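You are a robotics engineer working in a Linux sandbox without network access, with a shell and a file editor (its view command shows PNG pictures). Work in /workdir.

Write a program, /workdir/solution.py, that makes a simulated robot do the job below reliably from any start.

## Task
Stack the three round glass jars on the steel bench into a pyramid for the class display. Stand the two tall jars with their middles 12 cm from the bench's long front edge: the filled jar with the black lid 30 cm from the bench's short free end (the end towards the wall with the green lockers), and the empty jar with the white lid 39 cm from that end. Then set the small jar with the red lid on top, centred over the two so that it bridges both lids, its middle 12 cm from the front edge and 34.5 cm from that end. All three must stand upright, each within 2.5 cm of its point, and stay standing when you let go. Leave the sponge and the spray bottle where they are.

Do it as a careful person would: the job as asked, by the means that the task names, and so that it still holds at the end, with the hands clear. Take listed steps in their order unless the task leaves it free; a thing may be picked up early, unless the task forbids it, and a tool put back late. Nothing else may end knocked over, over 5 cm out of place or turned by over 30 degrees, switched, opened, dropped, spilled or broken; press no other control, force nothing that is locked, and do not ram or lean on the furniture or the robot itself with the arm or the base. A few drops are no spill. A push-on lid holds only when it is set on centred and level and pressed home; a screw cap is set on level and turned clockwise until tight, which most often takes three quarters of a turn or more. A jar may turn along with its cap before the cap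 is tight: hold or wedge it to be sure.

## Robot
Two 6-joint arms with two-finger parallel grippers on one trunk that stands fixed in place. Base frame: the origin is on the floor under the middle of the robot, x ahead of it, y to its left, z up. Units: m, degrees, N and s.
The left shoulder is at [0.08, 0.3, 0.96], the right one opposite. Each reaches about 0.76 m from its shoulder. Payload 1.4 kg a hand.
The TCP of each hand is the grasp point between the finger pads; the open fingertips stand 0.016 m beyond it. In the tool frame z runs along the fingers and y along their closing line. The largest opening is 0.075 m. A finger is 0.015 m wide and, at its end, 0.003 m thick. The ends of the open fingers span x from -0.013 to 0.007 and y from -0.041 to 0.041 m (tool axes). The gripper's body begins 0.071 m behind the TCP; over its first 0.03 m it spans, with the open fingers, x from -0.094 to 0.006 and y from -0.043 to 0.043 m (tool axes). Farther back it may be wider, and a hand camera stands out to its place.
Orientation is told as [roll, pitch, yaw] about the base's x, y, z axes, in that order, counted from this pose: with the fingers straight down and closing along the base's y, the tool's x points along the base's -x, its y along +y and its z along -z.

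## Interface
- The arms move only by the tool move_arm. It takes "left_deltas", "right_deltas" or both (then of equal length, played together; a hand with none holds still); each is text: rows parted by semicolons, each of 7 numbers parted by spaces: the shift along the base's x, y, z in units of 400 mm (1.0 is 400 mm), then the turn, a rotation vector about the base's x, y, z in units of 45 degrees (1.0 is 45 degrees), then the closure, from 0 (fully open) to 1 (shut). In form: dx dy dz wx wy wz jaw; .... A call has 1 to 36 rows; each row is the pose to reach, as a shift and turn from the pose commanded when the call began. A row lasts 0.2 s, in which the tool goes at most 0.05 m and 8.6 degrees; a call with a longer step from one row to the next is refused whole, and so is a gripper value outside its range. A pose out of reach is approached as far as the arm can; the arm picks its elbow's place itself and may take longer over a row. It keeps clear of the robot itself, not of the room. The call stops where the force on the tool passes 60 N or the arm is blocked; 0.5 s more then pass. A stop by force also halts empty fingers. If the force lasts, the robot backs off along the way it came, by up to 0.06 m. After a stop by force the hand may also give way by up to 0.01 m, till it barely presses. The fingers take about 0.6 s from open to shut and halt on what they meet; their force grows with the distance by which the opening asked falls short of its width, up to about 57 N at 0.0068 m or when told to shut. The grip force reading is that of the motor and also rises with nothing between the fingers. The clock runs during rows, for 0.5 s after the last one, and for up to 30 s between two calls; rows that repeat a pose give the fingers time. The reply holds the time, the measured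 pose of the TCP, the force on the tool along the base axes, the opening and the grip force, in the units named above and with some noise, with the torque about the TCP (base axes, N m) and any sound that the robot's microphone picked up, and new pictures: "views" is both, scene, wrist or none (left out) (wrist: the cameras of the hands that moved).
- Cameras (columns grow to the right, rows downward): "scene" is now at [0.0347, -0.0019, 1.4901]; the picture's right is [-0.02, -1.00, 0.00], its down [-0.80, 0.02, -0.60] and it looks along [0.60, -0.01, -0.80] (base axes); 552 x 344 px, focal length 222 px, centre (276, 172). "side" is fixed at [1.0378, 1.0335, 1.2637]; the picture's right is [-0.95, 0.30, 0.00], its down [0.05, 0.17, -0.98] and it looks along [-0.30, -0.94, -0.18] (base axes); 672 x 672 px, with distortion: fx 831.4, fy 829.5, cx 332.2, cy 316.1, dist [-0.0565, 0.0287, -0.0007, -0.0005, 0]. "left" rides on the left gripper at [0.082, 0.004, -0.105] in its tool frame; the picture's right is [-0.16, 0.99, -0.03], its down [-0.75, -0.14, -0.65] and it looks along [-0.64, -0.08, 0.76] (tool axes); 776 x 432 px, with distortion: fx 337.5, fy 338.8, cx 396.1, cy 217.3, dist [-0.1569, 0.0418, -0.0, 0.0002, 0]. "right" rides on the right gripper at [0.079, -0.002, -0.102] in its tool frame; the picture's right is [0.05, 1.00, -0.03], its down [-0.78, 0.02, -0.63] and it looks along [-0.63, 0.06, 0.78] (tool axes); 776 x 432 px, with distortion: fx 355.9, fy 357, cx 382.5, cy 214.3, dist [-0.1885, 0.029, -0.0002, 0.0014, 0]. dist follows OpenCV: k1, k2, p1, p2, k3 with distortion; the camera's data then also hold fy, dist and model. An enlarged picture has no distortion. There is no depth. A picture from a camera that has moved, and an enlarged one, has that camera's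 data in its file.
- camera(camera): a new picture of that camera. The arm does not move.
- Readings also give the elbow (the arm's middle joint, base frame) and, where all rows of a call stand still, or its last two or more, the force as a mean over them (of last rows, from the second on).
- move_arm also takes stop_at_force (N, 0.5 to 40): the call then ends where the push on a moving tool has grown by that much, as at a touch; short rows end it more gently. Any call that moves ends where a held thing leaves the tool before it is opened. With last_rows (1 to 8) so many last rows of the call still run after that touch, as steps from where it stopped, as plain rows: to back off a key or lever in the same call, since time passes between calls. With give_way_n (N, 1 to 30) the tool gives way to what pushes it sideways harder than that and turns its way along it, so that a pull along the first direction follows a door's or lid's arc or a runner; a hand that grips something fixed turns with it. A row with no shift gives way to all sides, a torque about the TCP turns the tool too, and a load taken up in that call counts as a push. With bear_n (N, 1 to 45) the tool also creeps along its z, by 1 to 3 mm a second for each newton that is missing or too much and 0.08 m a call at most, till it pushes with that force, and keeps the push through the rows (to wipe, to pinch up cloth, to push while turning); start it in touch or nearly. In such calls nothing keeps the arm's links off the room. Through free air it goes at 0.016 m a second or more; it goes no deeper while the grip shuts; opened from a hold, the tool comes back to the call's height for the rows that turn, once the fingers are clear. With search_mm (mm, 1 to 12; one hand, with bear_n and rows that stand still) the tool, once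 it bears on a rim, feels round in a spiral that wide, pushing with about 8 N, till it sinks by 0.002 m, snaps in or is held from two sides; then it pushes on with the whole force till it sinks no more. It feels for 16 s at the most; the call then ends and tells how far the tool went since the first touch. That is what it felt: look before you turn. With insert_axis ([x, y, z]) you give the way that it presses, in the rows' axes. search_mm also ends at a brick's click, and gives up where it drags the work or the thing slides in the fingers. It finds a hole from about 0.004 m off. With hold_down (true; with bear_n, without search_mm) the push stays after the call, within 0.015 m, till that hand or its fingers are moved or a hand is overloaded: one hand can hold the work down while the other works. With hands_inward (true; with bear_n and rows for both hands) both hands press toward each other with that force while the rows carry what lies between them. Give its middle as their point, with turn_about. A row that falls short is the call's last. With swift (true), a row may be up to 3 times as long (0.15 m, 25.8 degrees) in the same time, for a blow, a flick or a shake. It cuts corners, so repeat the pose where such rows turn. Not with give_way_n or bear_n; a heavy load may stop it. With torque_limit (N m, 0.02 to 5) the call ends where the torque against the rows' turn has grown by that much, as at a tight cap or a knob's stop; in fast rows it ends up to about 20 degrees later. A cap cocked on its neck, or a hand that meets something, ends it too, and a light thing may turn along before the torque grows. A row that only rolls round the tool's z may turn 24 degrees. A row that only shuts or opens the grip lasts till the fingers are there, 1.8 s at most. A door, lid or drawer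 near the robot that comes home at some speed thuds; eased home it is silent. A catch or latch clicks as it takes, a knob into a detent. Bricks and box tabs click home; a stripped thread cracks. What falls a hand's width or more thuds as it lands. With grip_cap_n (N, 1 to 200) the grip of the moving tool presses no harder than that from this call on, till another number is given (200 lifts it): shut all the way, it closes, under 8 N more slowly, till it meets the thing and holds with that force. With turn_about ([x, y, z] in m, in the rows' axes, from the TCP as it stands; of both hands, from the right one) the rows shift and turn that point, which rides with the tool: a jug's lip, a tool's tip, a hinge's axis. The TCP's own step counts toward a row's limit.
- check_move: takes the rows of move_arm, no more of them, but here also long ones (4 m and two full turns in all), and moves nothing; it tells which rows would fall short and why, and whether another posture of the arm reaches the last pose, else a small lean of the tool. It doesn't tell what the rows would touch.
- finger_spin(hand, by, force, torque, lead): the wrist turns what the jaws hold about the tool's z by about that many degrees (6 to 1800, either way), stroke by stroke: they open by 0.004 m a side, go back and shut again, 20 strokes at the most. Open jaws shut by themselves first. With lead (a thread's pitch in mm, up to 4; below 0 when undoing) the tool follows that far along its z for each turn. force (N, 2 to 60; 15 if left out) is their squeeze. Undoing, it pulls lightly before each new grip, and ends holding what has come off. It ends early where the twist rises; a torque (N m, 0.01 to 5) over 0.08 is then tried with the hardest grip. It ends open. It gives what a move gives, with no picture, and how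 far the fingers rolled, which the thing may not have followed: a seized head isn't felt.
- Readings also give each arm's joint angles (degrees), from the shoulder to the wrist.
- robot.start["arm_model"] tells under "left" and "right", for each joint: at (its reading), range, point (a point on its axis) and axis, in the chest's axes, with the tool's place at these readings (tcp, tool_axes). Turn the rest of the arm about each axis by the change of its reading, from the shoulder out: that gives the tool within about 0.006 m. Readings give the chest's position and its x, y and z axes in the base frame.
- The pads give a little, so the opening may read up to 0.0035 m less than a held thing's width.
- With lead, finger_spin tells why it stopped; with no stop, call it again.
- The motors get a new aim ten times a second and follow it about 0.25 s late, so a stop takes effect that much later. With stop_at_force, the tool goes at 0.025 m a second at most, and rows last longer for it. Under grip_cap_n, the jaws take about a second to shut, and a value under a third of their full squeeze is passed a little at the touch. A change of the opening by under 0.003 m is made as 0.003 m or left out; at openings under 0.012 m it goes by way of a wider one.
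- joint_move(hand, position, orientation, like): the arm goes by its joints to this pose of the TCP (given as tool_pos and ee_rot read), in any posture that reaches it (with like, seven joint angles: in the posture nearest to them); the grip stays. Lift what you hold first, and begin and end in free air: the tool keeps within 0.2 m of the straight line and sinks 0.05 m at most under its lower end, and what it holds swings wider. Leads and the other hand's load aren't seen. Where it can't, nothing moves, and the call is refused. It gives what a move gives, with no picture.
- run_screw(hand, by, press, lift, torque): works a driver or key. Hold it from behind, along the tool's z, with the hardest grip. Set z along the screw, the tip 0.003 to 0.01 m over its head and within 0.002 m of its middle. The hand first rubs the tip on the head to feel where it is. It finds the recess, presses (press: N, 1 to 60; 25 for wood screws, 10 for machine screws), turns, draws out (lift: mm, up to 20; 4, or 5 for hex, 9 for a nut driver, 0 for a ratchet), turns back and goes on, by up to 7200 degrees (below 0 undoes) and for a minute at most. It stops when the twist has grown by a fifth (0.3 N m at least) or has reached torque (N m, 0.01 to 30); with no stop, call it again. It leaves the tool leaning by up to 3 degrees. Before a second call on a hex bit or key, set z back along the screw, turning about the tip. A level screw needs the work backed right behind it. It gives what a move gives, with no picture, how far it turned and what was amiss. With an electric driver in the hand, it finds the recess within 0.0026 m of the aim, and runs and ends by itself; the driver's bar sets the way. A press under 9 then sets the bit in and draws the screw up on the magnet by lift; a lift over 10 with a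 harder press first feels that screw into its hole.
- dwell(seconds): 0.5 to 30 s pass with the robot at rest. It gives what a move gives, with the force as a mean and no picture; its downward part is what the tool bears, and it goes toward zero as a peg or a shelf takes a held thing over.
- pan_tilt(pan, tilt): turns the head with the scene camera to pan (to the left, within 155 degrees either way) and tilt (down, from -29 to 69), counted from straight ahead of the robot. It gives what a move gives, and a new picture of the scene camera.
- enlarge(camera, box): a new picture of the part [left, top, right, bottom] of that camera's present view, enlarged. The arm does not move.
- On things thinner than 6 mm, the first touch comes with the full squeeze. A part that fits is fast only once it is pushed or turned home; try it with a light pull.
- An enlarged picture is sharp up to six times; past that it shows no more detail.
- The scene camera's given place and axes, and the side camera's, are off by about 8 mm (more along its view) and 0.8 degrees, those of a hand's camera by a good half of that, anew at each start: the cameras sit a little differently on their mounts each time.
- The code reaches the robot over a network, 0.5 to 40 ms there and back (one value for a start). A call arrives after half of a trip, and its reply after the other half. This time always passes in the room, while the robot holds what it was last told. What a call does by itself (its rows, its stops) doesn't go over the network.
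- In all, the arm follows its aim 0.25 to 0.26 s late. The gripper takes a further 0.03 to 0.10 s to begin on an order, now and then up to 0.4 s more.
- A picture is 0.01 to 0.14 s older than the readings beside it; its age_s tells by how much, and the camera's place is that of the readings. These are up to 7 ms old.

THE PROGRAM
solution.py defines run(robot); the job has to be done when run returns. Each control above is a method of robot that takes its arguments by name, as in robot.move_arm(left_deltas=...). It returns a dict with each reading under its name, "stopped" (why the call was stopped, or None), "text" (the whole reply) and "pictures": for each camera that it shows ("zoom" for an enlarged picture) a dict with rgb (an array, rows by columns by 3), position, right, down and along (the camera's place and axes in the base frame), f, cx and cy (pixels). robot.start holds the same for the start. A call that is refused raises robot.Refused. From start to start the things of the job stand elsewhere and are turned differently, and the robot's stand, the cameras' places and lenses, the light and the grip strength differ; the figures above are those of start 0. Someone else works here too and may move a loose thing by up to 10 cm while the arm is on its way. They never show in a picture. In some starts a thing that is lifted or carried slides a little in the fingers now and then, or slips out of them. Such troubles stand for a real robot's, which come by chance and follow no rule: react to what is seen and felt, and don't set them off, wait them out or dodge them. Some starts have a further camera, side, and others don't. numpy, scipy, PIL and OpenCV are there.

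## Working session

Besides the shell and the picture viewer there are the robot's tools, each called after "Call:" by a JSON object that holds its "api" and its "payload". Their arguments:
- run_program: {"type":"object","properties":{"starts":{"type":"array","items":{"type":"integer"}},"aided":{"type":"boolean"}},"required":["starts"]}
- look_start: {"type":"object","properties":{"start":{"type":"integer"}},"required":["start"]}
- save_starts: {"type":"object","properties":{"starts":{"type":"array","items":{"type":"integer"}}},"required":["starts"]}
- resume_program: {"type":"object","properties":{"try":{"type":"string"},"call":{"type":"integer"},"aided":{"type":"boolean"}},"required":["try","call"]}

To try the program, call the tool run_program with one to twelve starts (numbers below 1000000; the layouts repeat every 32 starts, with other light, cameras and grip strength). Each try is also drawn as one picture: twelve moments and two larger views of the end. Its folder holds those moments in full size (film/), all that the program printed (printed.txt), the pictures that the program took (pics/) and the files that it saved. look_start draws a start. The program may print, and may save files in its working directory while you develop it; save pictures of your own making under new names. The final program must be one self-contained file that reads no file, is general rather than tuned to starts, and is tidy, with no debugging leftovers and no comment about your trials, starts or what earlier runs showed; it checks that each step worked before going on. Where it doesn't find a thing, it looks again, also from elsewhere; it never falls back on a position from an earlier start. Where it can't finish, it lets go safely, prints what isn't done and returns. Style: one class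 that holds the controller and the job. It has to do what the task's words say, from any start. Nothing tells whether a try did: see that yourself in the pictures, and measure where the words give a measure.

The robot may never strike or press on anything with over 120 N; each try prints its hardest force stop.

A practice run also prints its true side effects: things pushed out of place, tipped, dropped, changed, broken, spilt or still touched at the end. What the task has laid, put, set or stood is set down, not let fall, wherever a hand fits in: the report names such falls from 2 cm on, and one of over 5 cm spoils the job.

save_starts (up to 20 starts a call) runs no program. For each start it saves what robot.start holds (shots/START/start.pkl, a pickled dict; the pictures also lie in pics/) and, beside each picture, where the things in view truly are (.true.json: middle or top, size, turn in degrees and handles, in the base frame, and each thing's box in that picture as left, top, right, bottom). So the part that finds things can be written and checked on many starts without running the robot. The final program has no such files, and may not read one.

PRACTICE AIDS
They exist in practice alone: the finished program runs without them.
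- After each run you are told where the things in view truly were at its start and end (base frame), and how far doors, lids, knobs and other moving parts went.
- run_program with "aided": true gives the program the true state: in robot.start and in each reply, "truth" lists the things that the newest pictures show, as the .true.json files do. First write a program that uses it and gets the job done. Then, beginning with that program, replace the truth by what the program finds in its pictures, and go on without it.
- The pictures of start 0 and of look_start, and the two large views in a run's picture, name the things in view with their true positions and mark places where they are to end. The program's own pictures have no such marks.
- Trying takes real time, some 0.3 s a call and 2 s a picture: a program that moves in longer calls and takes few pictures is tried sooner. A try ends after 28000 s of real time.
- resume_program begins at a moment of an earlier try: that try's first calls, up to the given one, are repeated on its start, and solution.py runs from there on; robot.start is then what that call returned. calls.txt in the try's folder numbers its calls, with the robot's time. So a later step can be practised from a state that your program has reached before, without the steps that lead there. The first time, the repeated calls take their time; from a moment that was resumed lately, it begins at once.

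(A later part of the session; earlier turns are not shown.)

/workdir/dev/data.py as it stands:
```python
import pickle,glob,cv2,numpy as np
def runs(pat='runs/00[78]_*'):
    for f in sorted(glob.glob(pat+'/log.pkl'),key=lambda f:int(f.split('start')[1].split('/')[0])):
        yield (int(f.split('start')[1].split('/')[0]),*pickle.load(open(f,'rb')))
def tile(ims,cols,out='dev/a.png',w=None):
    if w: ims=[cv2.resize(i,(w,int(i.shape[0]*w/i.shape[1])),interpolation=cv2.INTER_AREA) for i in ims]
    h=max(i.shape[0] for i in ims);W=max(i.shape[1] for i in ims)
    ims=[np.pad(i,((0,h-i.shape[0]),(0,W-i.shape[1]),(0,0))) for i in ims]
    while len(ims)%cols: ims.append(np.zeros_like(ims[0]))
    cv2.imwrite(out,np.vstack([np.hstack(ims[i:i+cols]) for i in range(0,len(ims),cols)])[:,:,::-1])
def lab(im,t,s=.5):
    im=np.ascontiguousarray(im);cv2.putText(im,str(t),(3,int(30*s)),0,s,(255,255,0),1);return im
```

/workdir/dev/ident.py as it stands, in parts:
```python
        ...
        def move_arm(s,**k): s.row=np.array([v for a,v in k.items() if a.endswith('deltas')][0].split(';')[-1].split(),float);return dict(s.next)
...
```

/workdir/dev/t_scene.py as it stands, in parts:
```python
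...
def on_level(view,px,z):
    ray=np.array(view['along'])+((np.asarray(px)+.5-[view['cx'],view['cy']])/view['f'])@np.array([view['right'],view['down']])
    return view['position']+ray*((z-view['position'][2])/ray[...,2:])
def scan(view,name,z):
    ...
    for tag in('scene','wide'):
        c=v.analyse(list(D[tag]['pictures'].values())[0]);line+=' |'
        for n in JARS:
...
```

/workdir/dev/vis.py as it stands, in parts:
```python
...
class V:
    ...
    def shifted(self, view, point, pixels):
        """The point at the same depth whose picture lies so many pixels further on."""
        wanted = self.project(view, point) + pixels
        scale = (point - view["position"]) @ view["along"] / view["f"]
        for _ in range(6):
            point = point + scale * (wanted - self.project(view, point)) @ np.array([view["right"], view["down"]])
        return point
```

```bash
cd /workdir && cat > src/00_head.py <<'E'
"""Stack three glass jars into a pyramid near the front edge of the steel bench.

The head camera measures the jars against the bench's edges. A hand then steers onto a jar's lid
with its own camera, carries the jar round the other things and sets it down by feel. After every
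carry the bench is surveyed anew, and whatever is not yet in its place is done next.
"""
from collections import namedtuple

import cv2
import numpy as np
from scipy.spatial.transform import Rotation

Jar = namedtuple("Jar", "lid body height weight lid_colour body_colour")
Sighting = namedtuple("Sighting", "score top axis")
Plan = namedtuple("Plan", "cost hand dip pick_yaw place_yaw route")

# Nominal radii, height (m) and weight (N); the colours weigh a picture's red, dark and yellow maps.
JARS = {
    "black": Jar(0.0336, 0.040, 0.1100, 3.2, (-0.3, 0.15, -0.1), (-0.1, -0.1, 0.15)),
    "white": Jar(0.0355, 0.042, 0.1115, 1.6, (-0.3, -0.15, -0.2), (0.0, -0.15, -0.2)),
    "red": Jar(0.0303, 0.036, 0.0700, 2.0, (0.2, 0.0, 0.0), (-0.05, 0.0, 0.1)),
}
# Distances from the bench's free end and from its front edge.
POINTS = {"black": (0.30, 0.12), "white": (0.39, 0.12), "red": (0.345, 0.12)}
BENCH_HEIGHT = 0.885

SIDE = {"left": 1.0, "right": -1.0}
UP = np.array([0.0, 0.0, 1.0])
FINGERS_AHEAD = np.array([[0.0, 0.0, 1.0], [0.0, 1.0, 0.0], [-1.0, 0.0, 0.0]])
FINGERS_DOWN = np.diag([-1.0, 1.0, -1.0])
UPPER_ARM, FOREARM, FOREARM_KINK, WRIST_LINK = 0.264, 0.2522, 13.76, 0.074
WRIST_TO_TCP = np.array([0.044, 0.0, 0.1663])
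JOINT_LOW = np.array([-140.0, -88.0, FOREARM_KINK, -88.0, -88.0, -118.0])
JOINT_HIGH = np.array([140.0, 118.0, 175.0, 88.0, 88.0, 118.0])
# How far each joint trails its command: through friction (degrees), and under load (degrees per N m).
DEAD_BAND = np.array([0.22, 0.8, 0.5, 0.5, 0.38, 0.3])
SOFTNESS = np.degrees(1 / np.array([80.0, 80.0, 80.0, 10.0, 10.0, 10.0]))

# One open finger as the hand camera sees it (tool frame), with a weight for each stretch.
FINGER_OUTLINE = np.array([(-35, 38.3, -22), (-23, 38.3, -3), (-7.2, 38.3, 16), (5.6, 38.3, 16),
                           (5.6, 40.4, 16), (5.6, 45.2, -11.4), (5.6, 55.4, -36)]) / 1000
FINGER_WEIGHTS = (0.6, 1.0, 1.0, 0.3, 1.3, 1.0)
# Balls (tool x, y, z and radius) that cover the fingers, the camera with its stalk, and the wrist.
HAND_BALLS = np.array([(0, 38, 10, 7), (0, -38, 10, 7), (-3, 40, -10, 9), (-3, -40, -10, 9),
                       (-8, 43, -35, 15), (-8, -43, -35, 15), (-15, 45, -62, 23), (-15, -45, -62, 23),
                       (82, 0, -105, 20), (45, 0, -118, 12), (-44, 0, -130, 40), (-44, 0, -235, 45)]) / 1000
GRIP_DEPTH = 0.007
CARRY_HEIGHT = 0.025
# Stations on the way to a lid: how far the hand stands back from the grip, and how far above it.
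HOVER, FIRST_LOOK = (0.13, 0.13), (0.10, 0.06)
APPROACH = ((0.065, 0.02), (0.036, 0.003), (0.02, 0.0), (0.001, 0.0))


def unit(vector):
    return vector / np.linalg.norm(vector)


def turn(axes, angles):
    return Rotation.from_euler(axes, angles, degrees=True).as_matrix()


def heading(yaw):
    return np.array([np.cos(np.radians(yaw)), np.sin(np.radians(yaw)), 0.0])


def attitude(yaw, dip):
    """Tool axes with the fingers pointing towards yaw, dip degrees below level, and closing level."""
    return turn("ZY", [yaw, dip]) @ FINGERS_AHEAD


def apart(one, other):
    """Distance seen from above."""
    return np.linalg.norm(one[..., :2] - other[..., :2], axis=-1)


def ramp(value, low, high):
    return np.clip((value - low) / (high - low), 0, 1)


class JarStacker:
    """Places are kept as the head camera sees them; each hand learns how its readings differ."""

    def __init__(self, robot):
        self.robot = robot
        self.state = robot.start
        self.random = np.random.default_rng(0)
        self.command = {hand: self.reading(hand) for hand in SIDE}
        self.jaw = {hand: 0.0 for hand in SIDE}
        self.load = {hand: 0.0 for hand in SIDE}
        self.shift = {hand: np.zeros(3) for hand in SIDE}
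        self.skew = {hand: np.eye(3) for hand in SIDE}
        self.mount = {}
        self.size = 1.0
        self.bench_z = BENCH_HEIGHT
        self.corner = self.bench_axes = None
        self.tops = {}
        self.clutter = []

E
cat > src/10_motion.py <<'E'
    # ---------------------------------------------------------------- the arms

    def reading(self, hand):
        return np.array(self.state[hand + "_tool_pos"]), turn("xyz", self.state[hand + "_ee_rot"]) @ FINGERS_DOWN

    def pose(self, hand):
        pos, rot = self.reading(hand)
        return pos - self.shift[hand], rot @ self.skew[hand].T

    @staticmethod
    def joints(hand, pos, rot):
        """Joint angles for TCP poses (arrays of any leading shape); out of reach, the elbow is straight."""
        wrist = pos - rot @ WRIST_TO_TCP - [0.06, 0.3 * SIDE[hand], 0.96]
        swing = np.arctan2(wrist[..., 1], wrist[..., 0])
        cos, sin = np.cos(swing)[..., None], np.sin(swing)[..., None]
        out, across = cos * rot[..., 0, :] + sin * rot[..., 1, :], cos * rot[..., 1, :] - sin * rot[..., 0, :]
        pitch = np.arctan2(-rot[..., 2, 2], out[..., 2])
        yaw = np.arcsin(np.clip(across[..., 2], -1, 1))
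        roll = np.arctan2(across[..., 0], across[..., 1])
        far = np.hypot(wrist[..., 0], wrist[..., 1]) - 0.02 - WRIST_LINK * np.cos(pitch)
        high = wrist[..., 2] + WRIST_LINK * np.sin(pitch)
        bend = np.arccos(np.clip((far**2 + high**2 - UPPER_ARM**2 - FOREARM**2) / (2 * UPPER_ARM * FOREARM), -1, 1))
        shoulder = np.arctan2(far, high) - np.arctan2(FOREARM * np.sin(bend), UPPER_ARM + FOREARM * np.cos(bend))
        angles = np.stack([swing, shoulder, bend, pitch - shoulder - bend, yaw, roll], -1)
        return np.degrees(angles) + [0, 0, FOREARM_KINK, 90 - FOREARM_KINK, 0, 0]

    @staticmethod
    def tool_pose(hand, angles):
        swing, shoulder, elbow, wrist, yaw, roll = angles
        pitch = shoulder + elbow - 90 + wrist
        leans = np.radians([shoulder, shoulder + elbow - FOREARM_KINK, pitch + 90])
        links = np.array([UPPER_ARM, FOREARM, WRIST_LINK])
        rot = turn("Z", swing) @ turn("YZX", [pitch, yaw, roll]) @ FINGERS_AHEAD
        pos = heading(swing) * (0.02 + links @ np.sin(leans)) + UP * (links @ np.cos(leans))
        return pos + rot @ WRIST_TO_TCP + [0.06, 0.3 * SIDE[hand], 0.96], rot

    def sag(self, hand, angles):
        """How many degrees each joint's command has to lead for each newton that the hand bears."""
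        heights = np.array([self.tool_pose(hand, angles + nudge)[0][2] for nudge in 0.1 * np.eye(7, 6)])
        return SOFTNESS * (heights[:6] - heights[6]) / np.radians(0.1)

    def strain(self, hand):
        """The joint angles, and by how much their commands lead them."""
        angles = self.joints(hand, *self.reading(hand))
        return angles, self.joints(hand, *self.command[hand]) - angles

    def felt_load(self, hand):
        """The weight that the hand bears, told by how far the soft joints give."""
        angles, lead = self.strain(hand)
        sag = self.sag(hand, angles) / DEAD_BAND
        return sag @ (lead / DEAD_BAND) / (sag @ sag)

    def send(self, hand, poses, **options):
        """Command these poses, one a row; tells whether the call ran to its end."""
        origin, axes = self.command[hand]
        rows = [[*(pos - origin) / 0.4, *Rotation.from_matrix(rot @ axes.T).as_rotvec(degrees=True) / 45, self.jaw[hand]]
                for pos, rot in poses]
        text = ";".join(" ".join(f"{value:.5f}" for value in row) for row in rows)
        self.state = self.robot.move_arm(**{hand + "_deltas": text}, **options)
        reset = self.state["stopped"] or "commanded pose is now" in self.state["text"]
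        self.command[hand] = self.reading(hand) if reset else poses[-1]
        return not self.state["stopped"]

    def move(self, hand, pos, rot, speed=0.15, **options):
        """Go straight to a pose, with the commands leading by what friction and the load will take."""
        pos, rot = pos + self.shift[hand], rot @ self.skew[hand]
        start, axes = self.reading(hand)
        spin = Rotation.from_matrix(rot @ axes.T).as_rotvec()
        before, lead = self.strain(hand)
        sags = self.load[hand] * np.array([self.sag(hand, before), self.sag(hand, self.joints(hand, pos, rot))])
        lag = np.clip(lead - sags[0], -DEAD_BAND, DEAD_BAND)
        excess = lead - sags[0] - lag
        if not self.jaw[hand] and np.abs(excess).max() < 0.5:
            # A free joint rests within its friction, so a small excess is an error of the bookkeeping.
            self.command[hand], excess = self.tool_pose(hand, before + lag + excess / 2), excess / 2
        count = max(np.linalg.norm(pos - start) / (0.2 * speed), np.linalg.norm(spin) / 0.085, np.abs(excess).max(), 2)
        shares = np.linspace(0, 1, min(int(np.ceil(count)), 35) + 1)[1:]
        poses = []
        for share in shares - 0.3 * np.sin(2 * np.pi * shares) / (2 * np.pi):
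            angles = self.joints(hand, start + share * (pos - start), Rotation.from_rotvec(share * spin).as_matrix() @ axes)
            lag, before = np.clip(lag + 12 * (angles - before), -DEAD_BAND, DEAD_BAND), angles
            poses.append(self.tool_pose(hand, angles + lag + (1 - share) * (sags[0] + excess) + share * sags[1]))
        return self.send(hand, poses + poses[-1:], **options)

    def set_jaw(self, hand, closure, **options):
        self.jaw[hand] = closure
        self.send(hand, [self.command[hand]] * 3, **options)

    def holds(self, hand, name):
        return self.jaw[hand] > 0 and self.state[hand + "_opening"] > 1.5 * JARS[name].lid

    def park(self, hand):
        self.move(hand, np.array([0.24, 0.42 * SIDE[hand], 1.12]) - self.shift[hand], attitude(25 * SIDE[hand], 50))

    def raise_hands(self):
        for hand in SIDE:
            x, y, z = self.pose(hand)[0]
            self.move(hand, np.array([min(x, 0.3), y, max(z, 1.06)]), attitude(0, 65))
            self.park(hand)

E
cat > src/20_vision.py <<'E'
    # ---------------------------------------------------------------- pictures

    @staticmethod
    def project(view, points):
        ray = points - view["position"]
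        depth = np.maximum(ray @ view["along"], 0.01)
        x, y = ray @ view["right"] / depth, ray @ view["down"] / depth
        if "dist" in view:
            k1, k2, p1, p2, k3 = view["dist"]
            r2 = np.minimum(x * x + y * y, 3.0)
            gain = 1 + r2 * (k1 + r2 * (k2 + r2 * k3))
            x, y = (x * gain + 2 * p1 * x * y + p2 * (r2 + 2 * x * x),
                    y * gain + 2 * p2 * x * y + p1 * (r2 + 2 * y * y))
        pixels = np.stack([view["cx"] + view["f"] * x, view["cy"] + view.get("fy", view["f"]) * y], -1)
        return (pixels - 0.5).astype(np.float32)

    def shifted(self, view, point, pixels):
        """The point at the same depth whose picture lies so many pixels further on."""
        wanted = self.project(view, point) + pixels
        scale = (point - view["position"]) @ view["along"] / view["f"]
        for _ in range(6):
            point = point + scale * (wanted - self.project(view, point)) @ np.array([view["right"], view["down"]])
        return point

    @staticmethod
    def at_height(view, point, height):
        """Where the camera's ray through a point passes that height."""
        ray = point - view["position"]
        return point + ray * (height - point[2]) / min(ray[2], -1e-3)

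    @staticmethod
    def analyse(picture):
        """Add maps of the edges' directions and of the colours to a picture."""
        rgb = cv2.GaussianBlur(picture["rgb"].astype(np.float32), (0, 0), 0.7)
        gx, gy = cv2.Scharr(rgb, -1, 1, 0) / 32, cv2.Scharr(rgb, -1, 0, 1) / 32
        xx, xy, yy = (cv2.GaussianBlur(part.mean(-1), (0, 0), 0.8) for part in (gx * gx, gx * gy, gy * gy))
        strongest = cv2.dilate(xx + yy, np.ones((5, 5), np.uint8)) + 1.5 + 3 * np.percentile(xx + yy, 25)
        bright = rgb.min(-1)
        red, green, blue = np.moveaxis(rgb / (np.median(rgb[bright >= np.median(bright)], axis=0) + 1), -1, 0)
        value = np.maximum(np.maximum(red, green), blue)
        redness = ramp((red - np.maximum(green, blue)) / (value + 0.05), 0.3, 0.45)
        maps = [(xx - yy) / strongest, 2 * xy / strongest, redness, ramp(value, 0.6, 0.4) * (1 - redness),
                ramp((np.minimum(red, green) - blue) / (value + 0.1), 0.12, 0.25) * (1 - redness)]
        return dict(picture, **{key: np.array(picture[key]) for key in ("position", "right", "down", "along")},
                    maps=np.dstack(maps).astype(np.float32),
                    green=ramp((green - np.maximum(red, blue)) / (value + 0.1), 0.08, 0.16),
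                    blue=ramp((blue - red) / (value + 0.1), 0.25, 0.4) * (blue > green))

    def edge_template(self, view, curves):
        """Points on weighted curves, with the weights that reward an edge along each in the picture."""
        points, weights = [], []
        total = sum(max(weight, 0) for _, weight in curves)
        for curve, weight in curves:
            if weight:
                dx, dy = np.diff(self.project(view, curve), axis=0).T
                normal = 2 * np.arctan2(dx, -dy)
                points.append((curve[1:] + curve[:-1]) / 2)
                weights.append(np.c_[np.cos(normal), np.sin(normal), np.zeros((len(dx), 3))] * weight / total / len(dx))
        return np.vstack(points), np.vstack(weights)

    def jar_template(self, view, name, top, axis):
        """The rims, outline and colours that a jar would show with the middle of its lid at top."""
        jar = JARS[name]
        lid, body, height = np.multiply(jar[:3], self.size)
        eye = view["position"] - top
        above = eye @ axis
        near = unit(eye - above * axis)
        side, distance = np.cross(axis, near), eye @ near

        def surface(radius, drop, angle):
            radius, drop, angle = (np.reshape(part, (-1, 1)) for part in (radius, drop, angle))
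            return top - drop * axis + radius * (np.cos(angle) * near + np.sin(angle) * side)

        half = np.linspace(-1.4, 1.4, 21)
        curves = [(surface(lid - 0.0005, 0.0003, half), 1.0),
                  (surface(lid - 0.0007, 0.0, half + np.pi), np.clip(12 * above / distance - 0.5, 0, 1.3)),
                  (surface(lid, 0.015, half), 0.25), (surface(lid, 0.0185, half), 0.25),
                  (surface(body - 0.001, height - 0.003, half), 0.5 if above > 0.2 else 0.0)]
        curves += [(surface(lid, [0.005, 0.010], angle), 0.02) for angle in half]
        flanks = [((lid, lid), (0.0015, 0.0135), 0.6), ((lid - 0.0015, body - 0.002), (0.0235, 0.031), 0.35),
                  ((body - 0.0004,) * 2, (0.036, height - 0.012), 0.6 if name == "white" else 0.3),
                  ((body - 0.0036,) * 2, (0.042, height - 0.012), 0.0 if name == "white" else 0.3)]
        flanks += [((lid + gap * np.linalg.norm(eye) / view["f"],) * 2, (0.002, 0.013), -0.2) for gap in (2.5, 4, 6)]
        for radii, drops, weight in flanks:
            radius, drop = np.linspace(*radii, 10), np.linspace(*drops, 10)
            slope = (radii[1] - radii[0]) / (drops[1] - drops[0])
            angle = np.arccos(np.clip((radius - slope * (above + drop)) / distance, -1, 1))
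            if angle.max() < 2.1:
                curves += [(surface(radius, drop, angle), weight), (surface(radius, drop, -angle), weight)]
        points, weights = self.edge_template(view, curves)
        spots = np.linspace(-1, 1, 12)
        for patch, colour in ((surface(lid, np.resize([0.004, 0.011], 12), spots), jar.lid_colour),
                              (surface(0.9 * body, np.resize([0.045, 0.058], 12), spots), jar.body_colour)):
            points = np.vstack([points, patch])
            weights = np.vstack([weights, np.tile([0, 0, *colour], (len(patch), 1)) / len(patch)])
        return points, weights

    @staticmethod
    def scores(view, pixels, weights):
        found = cv2.remap(view["maps"], pixels, None, cv2.INTER_LINEAR)
        return found.reshape(len(pixels), -1) @ weights.astype(np.float32).ravel()

    def slide(self, view, points, weights, pivot, span):
        """Slide a template over the picture by up to span pixels; gives its best score and pivot."""
        steps = np.linspace(-span, span, int(np.clip(2 * span, 9, 30 + min(span, 200) / 2)), dtype=np.float32)
        shifts = np.stack(np.meshgrid(steps, steps), -1).reshape(-1, 1, 2)
        scores = self.scores(view, self.project(view, points) + shifts, weights)
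        return scores.max(), self.shifted(view, pivot, shifts[scores.argmax(), 0])

    def align(self, view, points, weights, pivot, spread):
        """Cross-entropy search for the small shift and turn that lay a template best on the picture."""
        ray = unit(pivot - view["position"])
        across = unit(np.cross(view["down"], ray))
        frame = np.array([across, np.cross(ray, across), ray])
        mean, cover = np.zeros(6), np.eye(6)
        for _ in range(10):
            draws = self.random.multivariate_normal(mean, cover, 200)
            draws[0] = mean
            shifts, turns = (draws * spread)[:, :3] @ frame, (draws * spread)[:, 3:] @ frame
            moved = points + shifts[:, None] + np.cross(turns[:, None], points - pivot)
            scores = self.scores(view, self.project(view, moved), weights)
            order = np.argsort(0.001 * (draws**2).sum(1) - scores)[:25]
            mean, cover = draws[order].mean(0), 0.75 * np.cov(draws[order].T) + 0.25 * cover
        return scores[order[0]], shifts[order[0]], turns[order[0]]

    def sweep(self, view, name, seed, span, depths, rolls):
        """Sightings round a seed, for several distances and sideways leans, the best first."""
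        ray = unit(seed.top - view["position"])
        found = []
        for further in depths:
            for roll in set(rolls):
                top, axis = seed.top + further * ray, Rotation.from_rotvec(ray * roll, degrees=True).apply(seed.axis)
                found.append(Sighting(*self.slide(view, *self.jar_template(view, name, top, axis), top, span), axis))
        return sorted(found, key=lambda sighting: -sighting.score)

    def match_jar(self, view, name, guess, doubt, depth_doubt, lean=0.0, axis=UP):
        """The best sighting of a jar near a guess that may be off by so much across and along the view."""
        depth = np.linalg.norm(guess - view["position"])
        pixel = depth / view["f"]
        count = np.floor(depth_doubt / (0.035 * depth))
        seeds = self.sweep(view, name, Sighting(0, guess, axis), doubt / pixel,
                           np.arange(-count, count + 1) * 0.035 * depth, (-lean, 0, lean))
        depths = np.linspace(-1, 1, 5) * min(0.025 * depth, depth_doubt)
        seeds = [sighting for seed in seeds[:3] for sighting
                 in self.sweep(view, name, seed, max(0.003 / pixel, 3), depths, (-lean / 3, 0, lean / 3))[:2]]
        spread = np.array([0.7 * pixel, pixel, min(0.008 * depth, depth_doubt / 5), 0.025, 0.0, 0.012])
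        colours = np.clip(JARS[name].lid_colour + JARS[name].body_colour, 0, None).sum()
        found = []
        for _, top, axis in seeds:
            score, shift, spin = self.align(view, *self.jar_template(view, name, top, axis), top, spread)
            found.append(Sighting(score - 0.8 * colours, top + shift, Rotation.from_rotvec(spin).apply(axis)))
        return max(found, key=lambda sighting: sighting.score)

    def find_fingers(self, hand, view):
        """Learn from the open fingers' outline how far the hand's camera sits off its given place."""
        pos, rot = self.reading(hand)
        outlines = [pos + (FINGER_OUTLINE * [1, side, 1]) @ rot.T for side in (-1, 1)]
        points, weights = self.edge_template(view, [
            (np.linspace(one, other, int(2 + 10 * weight)), weight)
            for outline in outlines for one, other, weight in zip(outline, outline[1:], FINGER_WEIGHTS)])
        depths = np.outer(np.linspace(-0.025, 0.025, 21), unit(pos - view["position"]))
        _, seen = max((self.slide(view, points + further, weights, pos + further, 40) for further in depths),
                      key=lambda found: found[0])
        score, shift, _ = self.align(view, points + seen - pos, weights, seen, np.array([5, 8, 20, 0, 0, 80]) / 1e4)
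        if score > self.mount.get(hand, (-1,))[0]:
            self.mount[hand] = score, (seen + shift - pos) @ rot

    def hand_view(self, hand):
        """A new picture of the hand's camera, with the camera placed by all that the hand has learnt."""
        view = self.analyse(self.robot.camera(camera=hand)["pictures"][hand])
        if not self.jaw[hand] and self.mount.get(hand, (-1,))[0] < 0.6:
            self.find_fingers(hand, view)
        (read_pos, read_rot), (pos, rot) = self.reading(hand), self.pose(hand)
        view["position"] = pos + rot @ ((view["position"] - read_pos) @ read_rot - self.mount[hand][1])
        for key in ("right", "down", "along"):
            view[key] = rot @ (view[key] @ read_rot)
        return view

E
cat > src/30_scene.py <<'E'
    # ---------------------------------------------------------------- the bench and what stands on it

    def lid_height(self, name, stacked=False):
        return self.bench_z + self.size * (JARS[name].height + stacked * JARS["white"].height)

    def stacked(self, name, top):
        return top[2] > self.lid_height(name) + 0.05

    def on_bench(self, place):
        """Distances from the bench's free end and from its front edge."""
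        return (place - self.corner) @ self.bench_axes.T

    def head_view(self, pan=0, tilt=50):
        self.state = self.robot.pan_tilt(pan=pan, tilt=tilt)
        return self.analyse(self.state["pictures"]["scene"])

    def close_up(self, view, point, width):
        """An enlarged picture of the head camera that is so many metres wide at a point."""
        size = np.array(view["rgb"].shape[1::-1])
        half = size / 2 * min(width * view["f"] / ((point - view["position"]) @ view["along"]) / size[0], 1)
        middle = np.clip(self.project(view, point), half, size - half)
        box = [int(edge) for edge in (*(middle - half), *(middle + half))]
        return self.analyse(self.robot.enlarge(camera="scene", box=box)["pictures"]["zoom"])

    def candidates(self, view, name, height):
        """The places within reach where a picture looks most like that jar, with its lid at that height."""
        rows, columns = view["rgb"].shape[:2]
        found = []
        for row in range(20, rows, 40):
            for column in range(20, columns, 40):
                point = self.shifted(view, view["position"] + view["along"], [column - view["cx"], row - view["cy"]])
                top = self.at_height(view, point, height)
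                if top[0] > 0.15 and np.hypot(*top[:2]) < 1.1:
                    found.append(self.slide(view, *self.jar_template(view, name, top, UP), top, 20))
        places = []
        for _, top in sorted(found, key=lambda candidate: -candidate[0]):
            top = self.at_height(view, top, height)
            if all(apart(top, place) > 0.03 for place in places):
                places.append(top)
        return places[:3]

    def inspect(self, view, name, guess):
        """Sight a jar in a close-up of the head camera; its distance follows from its apparent size."""
        close = self.close_up(view, guess - UP * JARS[name].height / 2, 0.32)
        return self.match_jar(close, name, guess, 0.025, 0.14 if self.corner is None else 0.02)

    def find_jar(self, view, name, expected):
        """The middle of a jar's lid: where it is expected, else anywhere in the picture, else None."""
        def guesses():
            yield from expected
            yield from self.candidates(view, name, self.lid_height(name))
            for place in expected:
                yield from self.candidates(self.close_up(view, place, 0.55), name, self.lid_height(name))[:2]

        for guess in guesses():
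            sighting = self.inspect(view, name, guess)
            if sighting.score > 0.36:
                if self.corner is None:
                    return sighting.top
                return self.at_height(view, sighting.top, self.lid_height(name, self.stacked(name, sighting.top)))
        return None

    def from_above(self, view, layer, origin, axes, ticks, **options):
        """A layer of the picture as it would look from above: rows along axes[0], columns along axes[1]."""
        grid = origin + ticks[:, None, None] * axes[0] + ticks[:, None] * axes[1]
        return cv2.remap(layer.astype(np.float32), self.project(view, grid), None, cv2.INTER_LINEAR, **options)

    def fit_corner(self, view, yaw, step):
        """The best corner of a bright top round the jars whose front edge faces against yaw."""
        axes, ticks = np.array([heading(yaw + 90), heading(yaw)]), np.arange(-0.72, 0.6, step)
        origin = (np.array(list(self.tops.values())) @ axes.T).min(0) @ axes + UP * self.bench_z
        top = self.from_above(view, np.log(view["rgb"].mean(-1) + 10), origin, axes, ticks, borderMode=cv2.BORDER_REPLICATE)
        top = cv2.morphologyEx(cv2.blur(top, (3, 3)), cv2.MORPH_OPEN, np.ones((int(0.05 / step) | 1,) * 2, np.uint8))
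        across_end, across_front = (np.tanh(slope / 40) for slope in np.gradient(top, step))
        end = cv2.blur(across_end, (int(0.45 / step), 1), anchor=(0, 0))
        front = cv2.blur(across_front, (1, int(0.6 / step)), anchor=(0, 0))
        score = np.sqrt(end.clip(0) * front.clip(0))[np.ix_(ticks < 0, ticks < 0)]
        return score.max(), yaw, origin + ticks[list(np.unravel_index(score.argmax(), score.shape))] @ axes, axes

    def find_bench(self, view):
        """Measure the workplace's size and the bench's height by the jars, then find its corner."""
        eye = view["position"][2]
        drop = np.median([(eye - top[2]) / self.size + JARS[name].height for name, top in self.tops.items()])
        # Jars and bench grow together; part of what looks like growth is the camera's own error.
        self.size = 1 + 0.6 * (eye / (drop + BENCH_HEIGHT) - 1)
        self.bench_z = eye - self.size * drop
        self.tops = {name: self.at_height(view, top, self.lid_height(name)) for name, top in self.tops.items()}
        yaw = max(self.fit_corner(view, yaw, 0.005)[:2] for yaw in np.arange(-90, 90, 1.5))[1]
        score, _, corner, axes = max(self.fit_corner(view, yaw + more, 0.002) for more in np.linspace(-1.5, 1.5, 16))
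        if score > 0.25:
            self.corner, self.bench_axes = corner, axes
        return score

    def find_clutter(self, view):
        """The sponge and the spray bottle as upright cylinders: x, y, height of the top, radius."""
        step = 0.005
        ticks = np.arange(0, 0.85, step)

        def seen(colour, height, blur):
            layer = self.from_above(view, view[colour], self.corner + UP * height, self.bench_axes, ticks)
            return cv2.GaussianBlur(layer, (0, 0), blur / step)[:, ticks < 0.6]

        def cylinder(cell, height, radius):
            return [*(self.corner + np.multiply(cell, step) @ self.bench_axes + UP * height), radius]

        clutter = []
        green = seen("green", 0.032, 0.003) > 0.5
        _, labels, stats, _ = cv2.connectedComponentsWithStats(green.astype(np.uint8))
        for label in np.flatnonzero(stats[1:, cv2.CC_STAT_AREA] * step**2 > 0.0015) + 1:
            cells = np.argwhere(labels == label)
            lengthwise = np.linalg.eigh(np.cov(cells.T))[1][:, 1] * 0.02 / step
            clutter += [cylinder(cells.mean(0) + side * lengthwise, 0.034, 0.04) for side in (-1, 1)]
        bottle = seen("blue", 0.05, 0.025) + seen("blue", 0.21, 0.01) - 2 * seen("green", 0.05, 0.025)
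        if bottle.max() > 0.2:
            cell = np.unravel_index(bottle.argmax(), bottle.shape)
            clutter.append(cylinder(cell, 0.28, 0.06))
        return clutter

E
cat > dev/t_bench.py <<'E'
import sys,time;sys.path.insert(0,'dev')
from data import *
exec(''.join(open(f).read() for f in sorted(glob.glob('src/[0-3]*.py'))))
np.set_printoptions(precision=0,suppress=True,linewidth=200)
E=[]
for s,T,L in runs():
    D=dict(L)
    class R: start=D['start']
    m=JarStacker(R);view=m.analyse(D['scene']['pictures']['scene']);tr={}
    for t in D['scene']['truth']:
        n=t['name']
        if n=='specimen jar': n='black' if t['size'][2]>0.085 else 'red'
        tr['white' if n=='screw-top jar' else n]=t
    for n in JARS:
        m.tops[n]=m.match_jar(m.analyse(D['zoom '+n]['pictures']['zoom']),n,m.candidates(view,n,m.lid_height(n))[0],.025,.14).top
    t0=time.time();sc=m.find_bench(view);W=tr['fluid worktop'];ax=np.array([heading(W['yaw']+180),heading(W['yaw']+90)]);c=np.array(W['top'])-np.array(W['size'])/2@ax
    tb=lambda n:(np.array(tr[n]['centre'])-c)@ax.T
    e=np.array([m.on_bench(m.tops[n])-tb(n) for n in JARS])*1e3;E.append(e.mean(0));C=np.array(m.find_clutter(view))
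    print(s,'%.2f'%sc,e.ravel(),len(C),(m.on_bench(C[:2,:3].mean(0))-tb('sponge'))*1e3,(m.on_bench(C[-1,:3])-(tb('disinfectant bottle') if 'disinfectant bottle' in tr else 0))*1e3,'%.1fs'%(time.time()-t0))
np.set_printoptions(precision=1);print(np.mean(E,0),np.std(E,0))
E
python3 dev/t_bench.py
```

```text
0 0.96 [-3.  9. -4.  8. -5. 10.] 3 [-2.  9.] [155. 435.] 0.9s
1 0.97 [ -6.   7.  -9.   5. -12.   8.] 3 [-5. 10.] [185. 380.] 0.9s
2 0.95 [-2.  7. -5.  5. -6.  7.] 3 [-3.  6.] [160. 465.] 0.9s
3 0.87 [ 1.  6. -1.  6. -1.  9.] 3 [2. 9.] [ 85. 380.] 0.9s
4 0.96 [-4.  8. -5.  6. -6.  8.] 3 [-3.  8.] [130. 435.] 0.9s
5 0.95 [ 2. 11.  2.  9.  2.  8.] 3 [0. 9.] [130. 370.] 0.9s
6 0.92 [ -5.   1. -10.   5. -11.   9.] 3 [-4.  2.] [ 90. 430.] 0.8sTraceback (most recent call last):
  File "/workdir/dev/t_bench.py", line 19, in <module>
    print(s,'%.2f'%sc,e.ravel(),len(C),(m.on_bench(C[:2,:3].mean(0))-tb('sponge'))*1e3,(m.on_bench(C[-1,:3])-(tb('disinfectant bottle') if 'disinfectant bottle' in tr else 0))*1e3,'%.1fs'%(time.time()-t0))
                                                                     ~~^^^^^^^^^^
  File "/workdir/dev/t_bench.py", line 17, in <lambda>
    tb=lambda n:(np.array(tr[n]['centre'])-c)@ax.T
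                          ~~^^^
KeyError: 'sponge'
```

```bash
cd /workdir && cat > dev/t0.py <<'E'
import sys;sys.path.insert(0,'dev')
from data import *
exec(''.join(open(f).read() for f in sorted(glob.glob('src/[0-3]*.py'))))
ims=[]
for s,T,L in runs():
    D=dict(L)
    if s in(0,7):
        c=D['wide']['pictures']['zoom'];ims.append(lab(c['rgb'],s))
        print([t['name'] for t in D['scene']['truth']],[ (k,v['centre']) for k,v in T.items() if 'ponge' in k or 'bottle' in k])
    if s==0:
        ims.append(cv2.resize(D['scene']['pictures']['scene']['rgb'][180:237,320:412],(552,344),interpolation=cv2.INTER_CUBIC))
tile(ims,3)
E
python3 dev/t0.py
```

```text
['specimen jar', 'fluid worktop', 'screw-top jar', 'specimen jar', 'sponge', 'fluid pump outlet valve'] [('sponge', [0.516, -0.232, 0.883]), ('second disinfectant bottle trigger', [0.817, -0.215, 1.088]), ('disinfectant bottle', [0.843, -0.24, 0.999])]
['specimen jar', 'fluid worktop', 'screw-top jar', 'specimen jar', 'fluid pump outlet valve'] [('sponge', [0.576, -0.187, 0.902]), ('second disinfectant bottle trigger', [0.792, -0.072, 1.111]), ('disinfectant bottle', [0.769, -0.101, 1.021])]
```

View /workdir/dev/a.png

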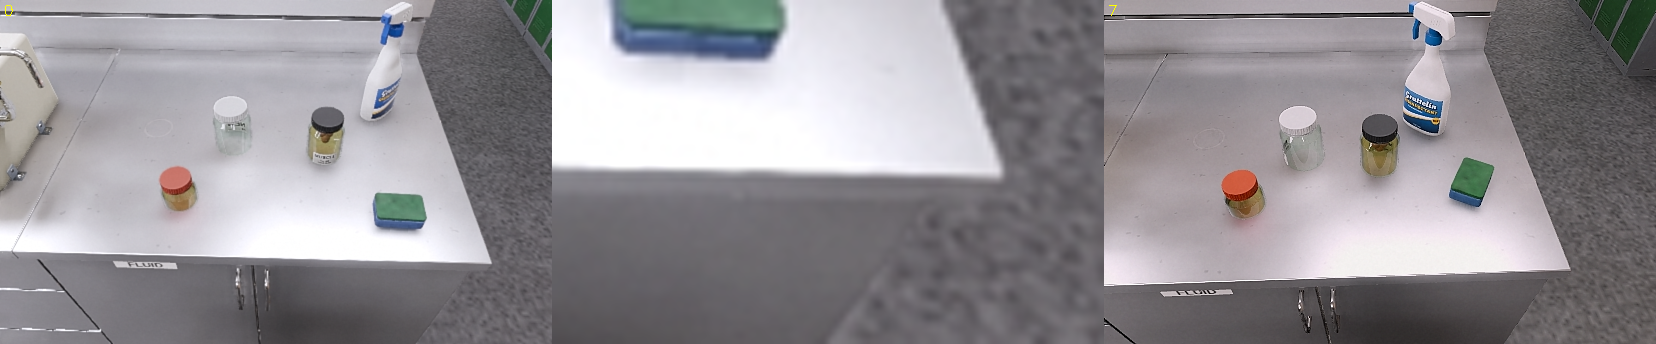

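```bash
cd /workdir && sed -i 's|np.tanh(slope / 40) for slope in np.gradient(top, step)|np.tanh(5 * slope) for slope in np.gradient(top)|; s/if score > 0.25:/if score > 0.4:/' src/30_scene.py && sed -i "s/tr={}/tr=dict(T)/; s/c=np.array(W\['top'\])-np.array(W\['size'\])\/2@ax/c=np.array(W['top'])-(np.array(W['size'])\/2+[0,.0055])@ax/" dev/t_bench.py && python3 dev/t_bench.py
```

```text
0 0.67 [-3.  3. -4.  3. -5.  4.] 3 [-2.  3.] [-1.  8.] 0.9s
1 0.73 [ -6.   0.  -9.  -0. -11.   2.] 3 [-5.  3.] [-8. 14.] 0.9s
2 0.66 [-2.  2. -5. -0. -6.  2.] 3 [-3.  1.] [-6. 12.] 0.9s
3 0.69 [-1. -0. -3. -0. -2.  3.] 3 [-1.  0.] [-2.  4.] 0.9s
4 0.69 [-4.  2. -5.  0. -6.  3.] 3 [-3.  3.] [-7. 10.] 0.9s
5 0.70 [2. 6. 2. 3. 2. 3.] 3 [0. 4.] [-7. 19.] 0.9s
6 0.59 [ -5.  -4. -10.  -0. -11.   4.] 3 [-4. -4.] [-7. -4.] 0.9s
7 0.82 [-8.  1. -9.  1. -9.  4.] 3 [-5. -1.] [-11.   1.] 0.9s
8 0.71 [-3.  0. -4.  1. -5.  3.] 3 [ 0. -1.] [-10.  10.] 0.9s
9 0.63 [-5.  1. -6.  3. -5.  4.] 3 [-1. -1.] [-7.  7.] 0.9s
10 0.77 [-6. -0. -8.  1. -8.  4.] 3 [-3.  1.] [-9. 10.] 0.9s
11 0.82 [-3. -0. -5.  2. -6.  3.] 3 [-1. -0.] [-1. 16.] 0.9s
12 0.68 [-5.  1. -8.  0. -9.  4.] 3 [-4.  1.] [-5. -2.] 0.9s
13 0.66 [ 0. -2. -3. -5. -4. -1.] 3 [ 1. -1.] [-2.  5.] 0.9s
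14 0.73 [-6. -3. -8. -2. -8.  2.] 3 [-2. -3.] [-4.  1.] 0.9s
15 0.76 [ 0.  5.  1.  3. -0.  4.] 3 [-0.  4.] [-1. 11.] 0.9s
16 0.71 [-5.  3. -8.  2. -9.  4.] 3 [-5.  4.] [-10.  13.] 0.9s
17 0.70 [-1. -1. -3. -2. -3.  3.] 3 [ 2. -0.] [ 2. -3.] 1.0s
[-4.9  1.4] [3.1 1.7]
```

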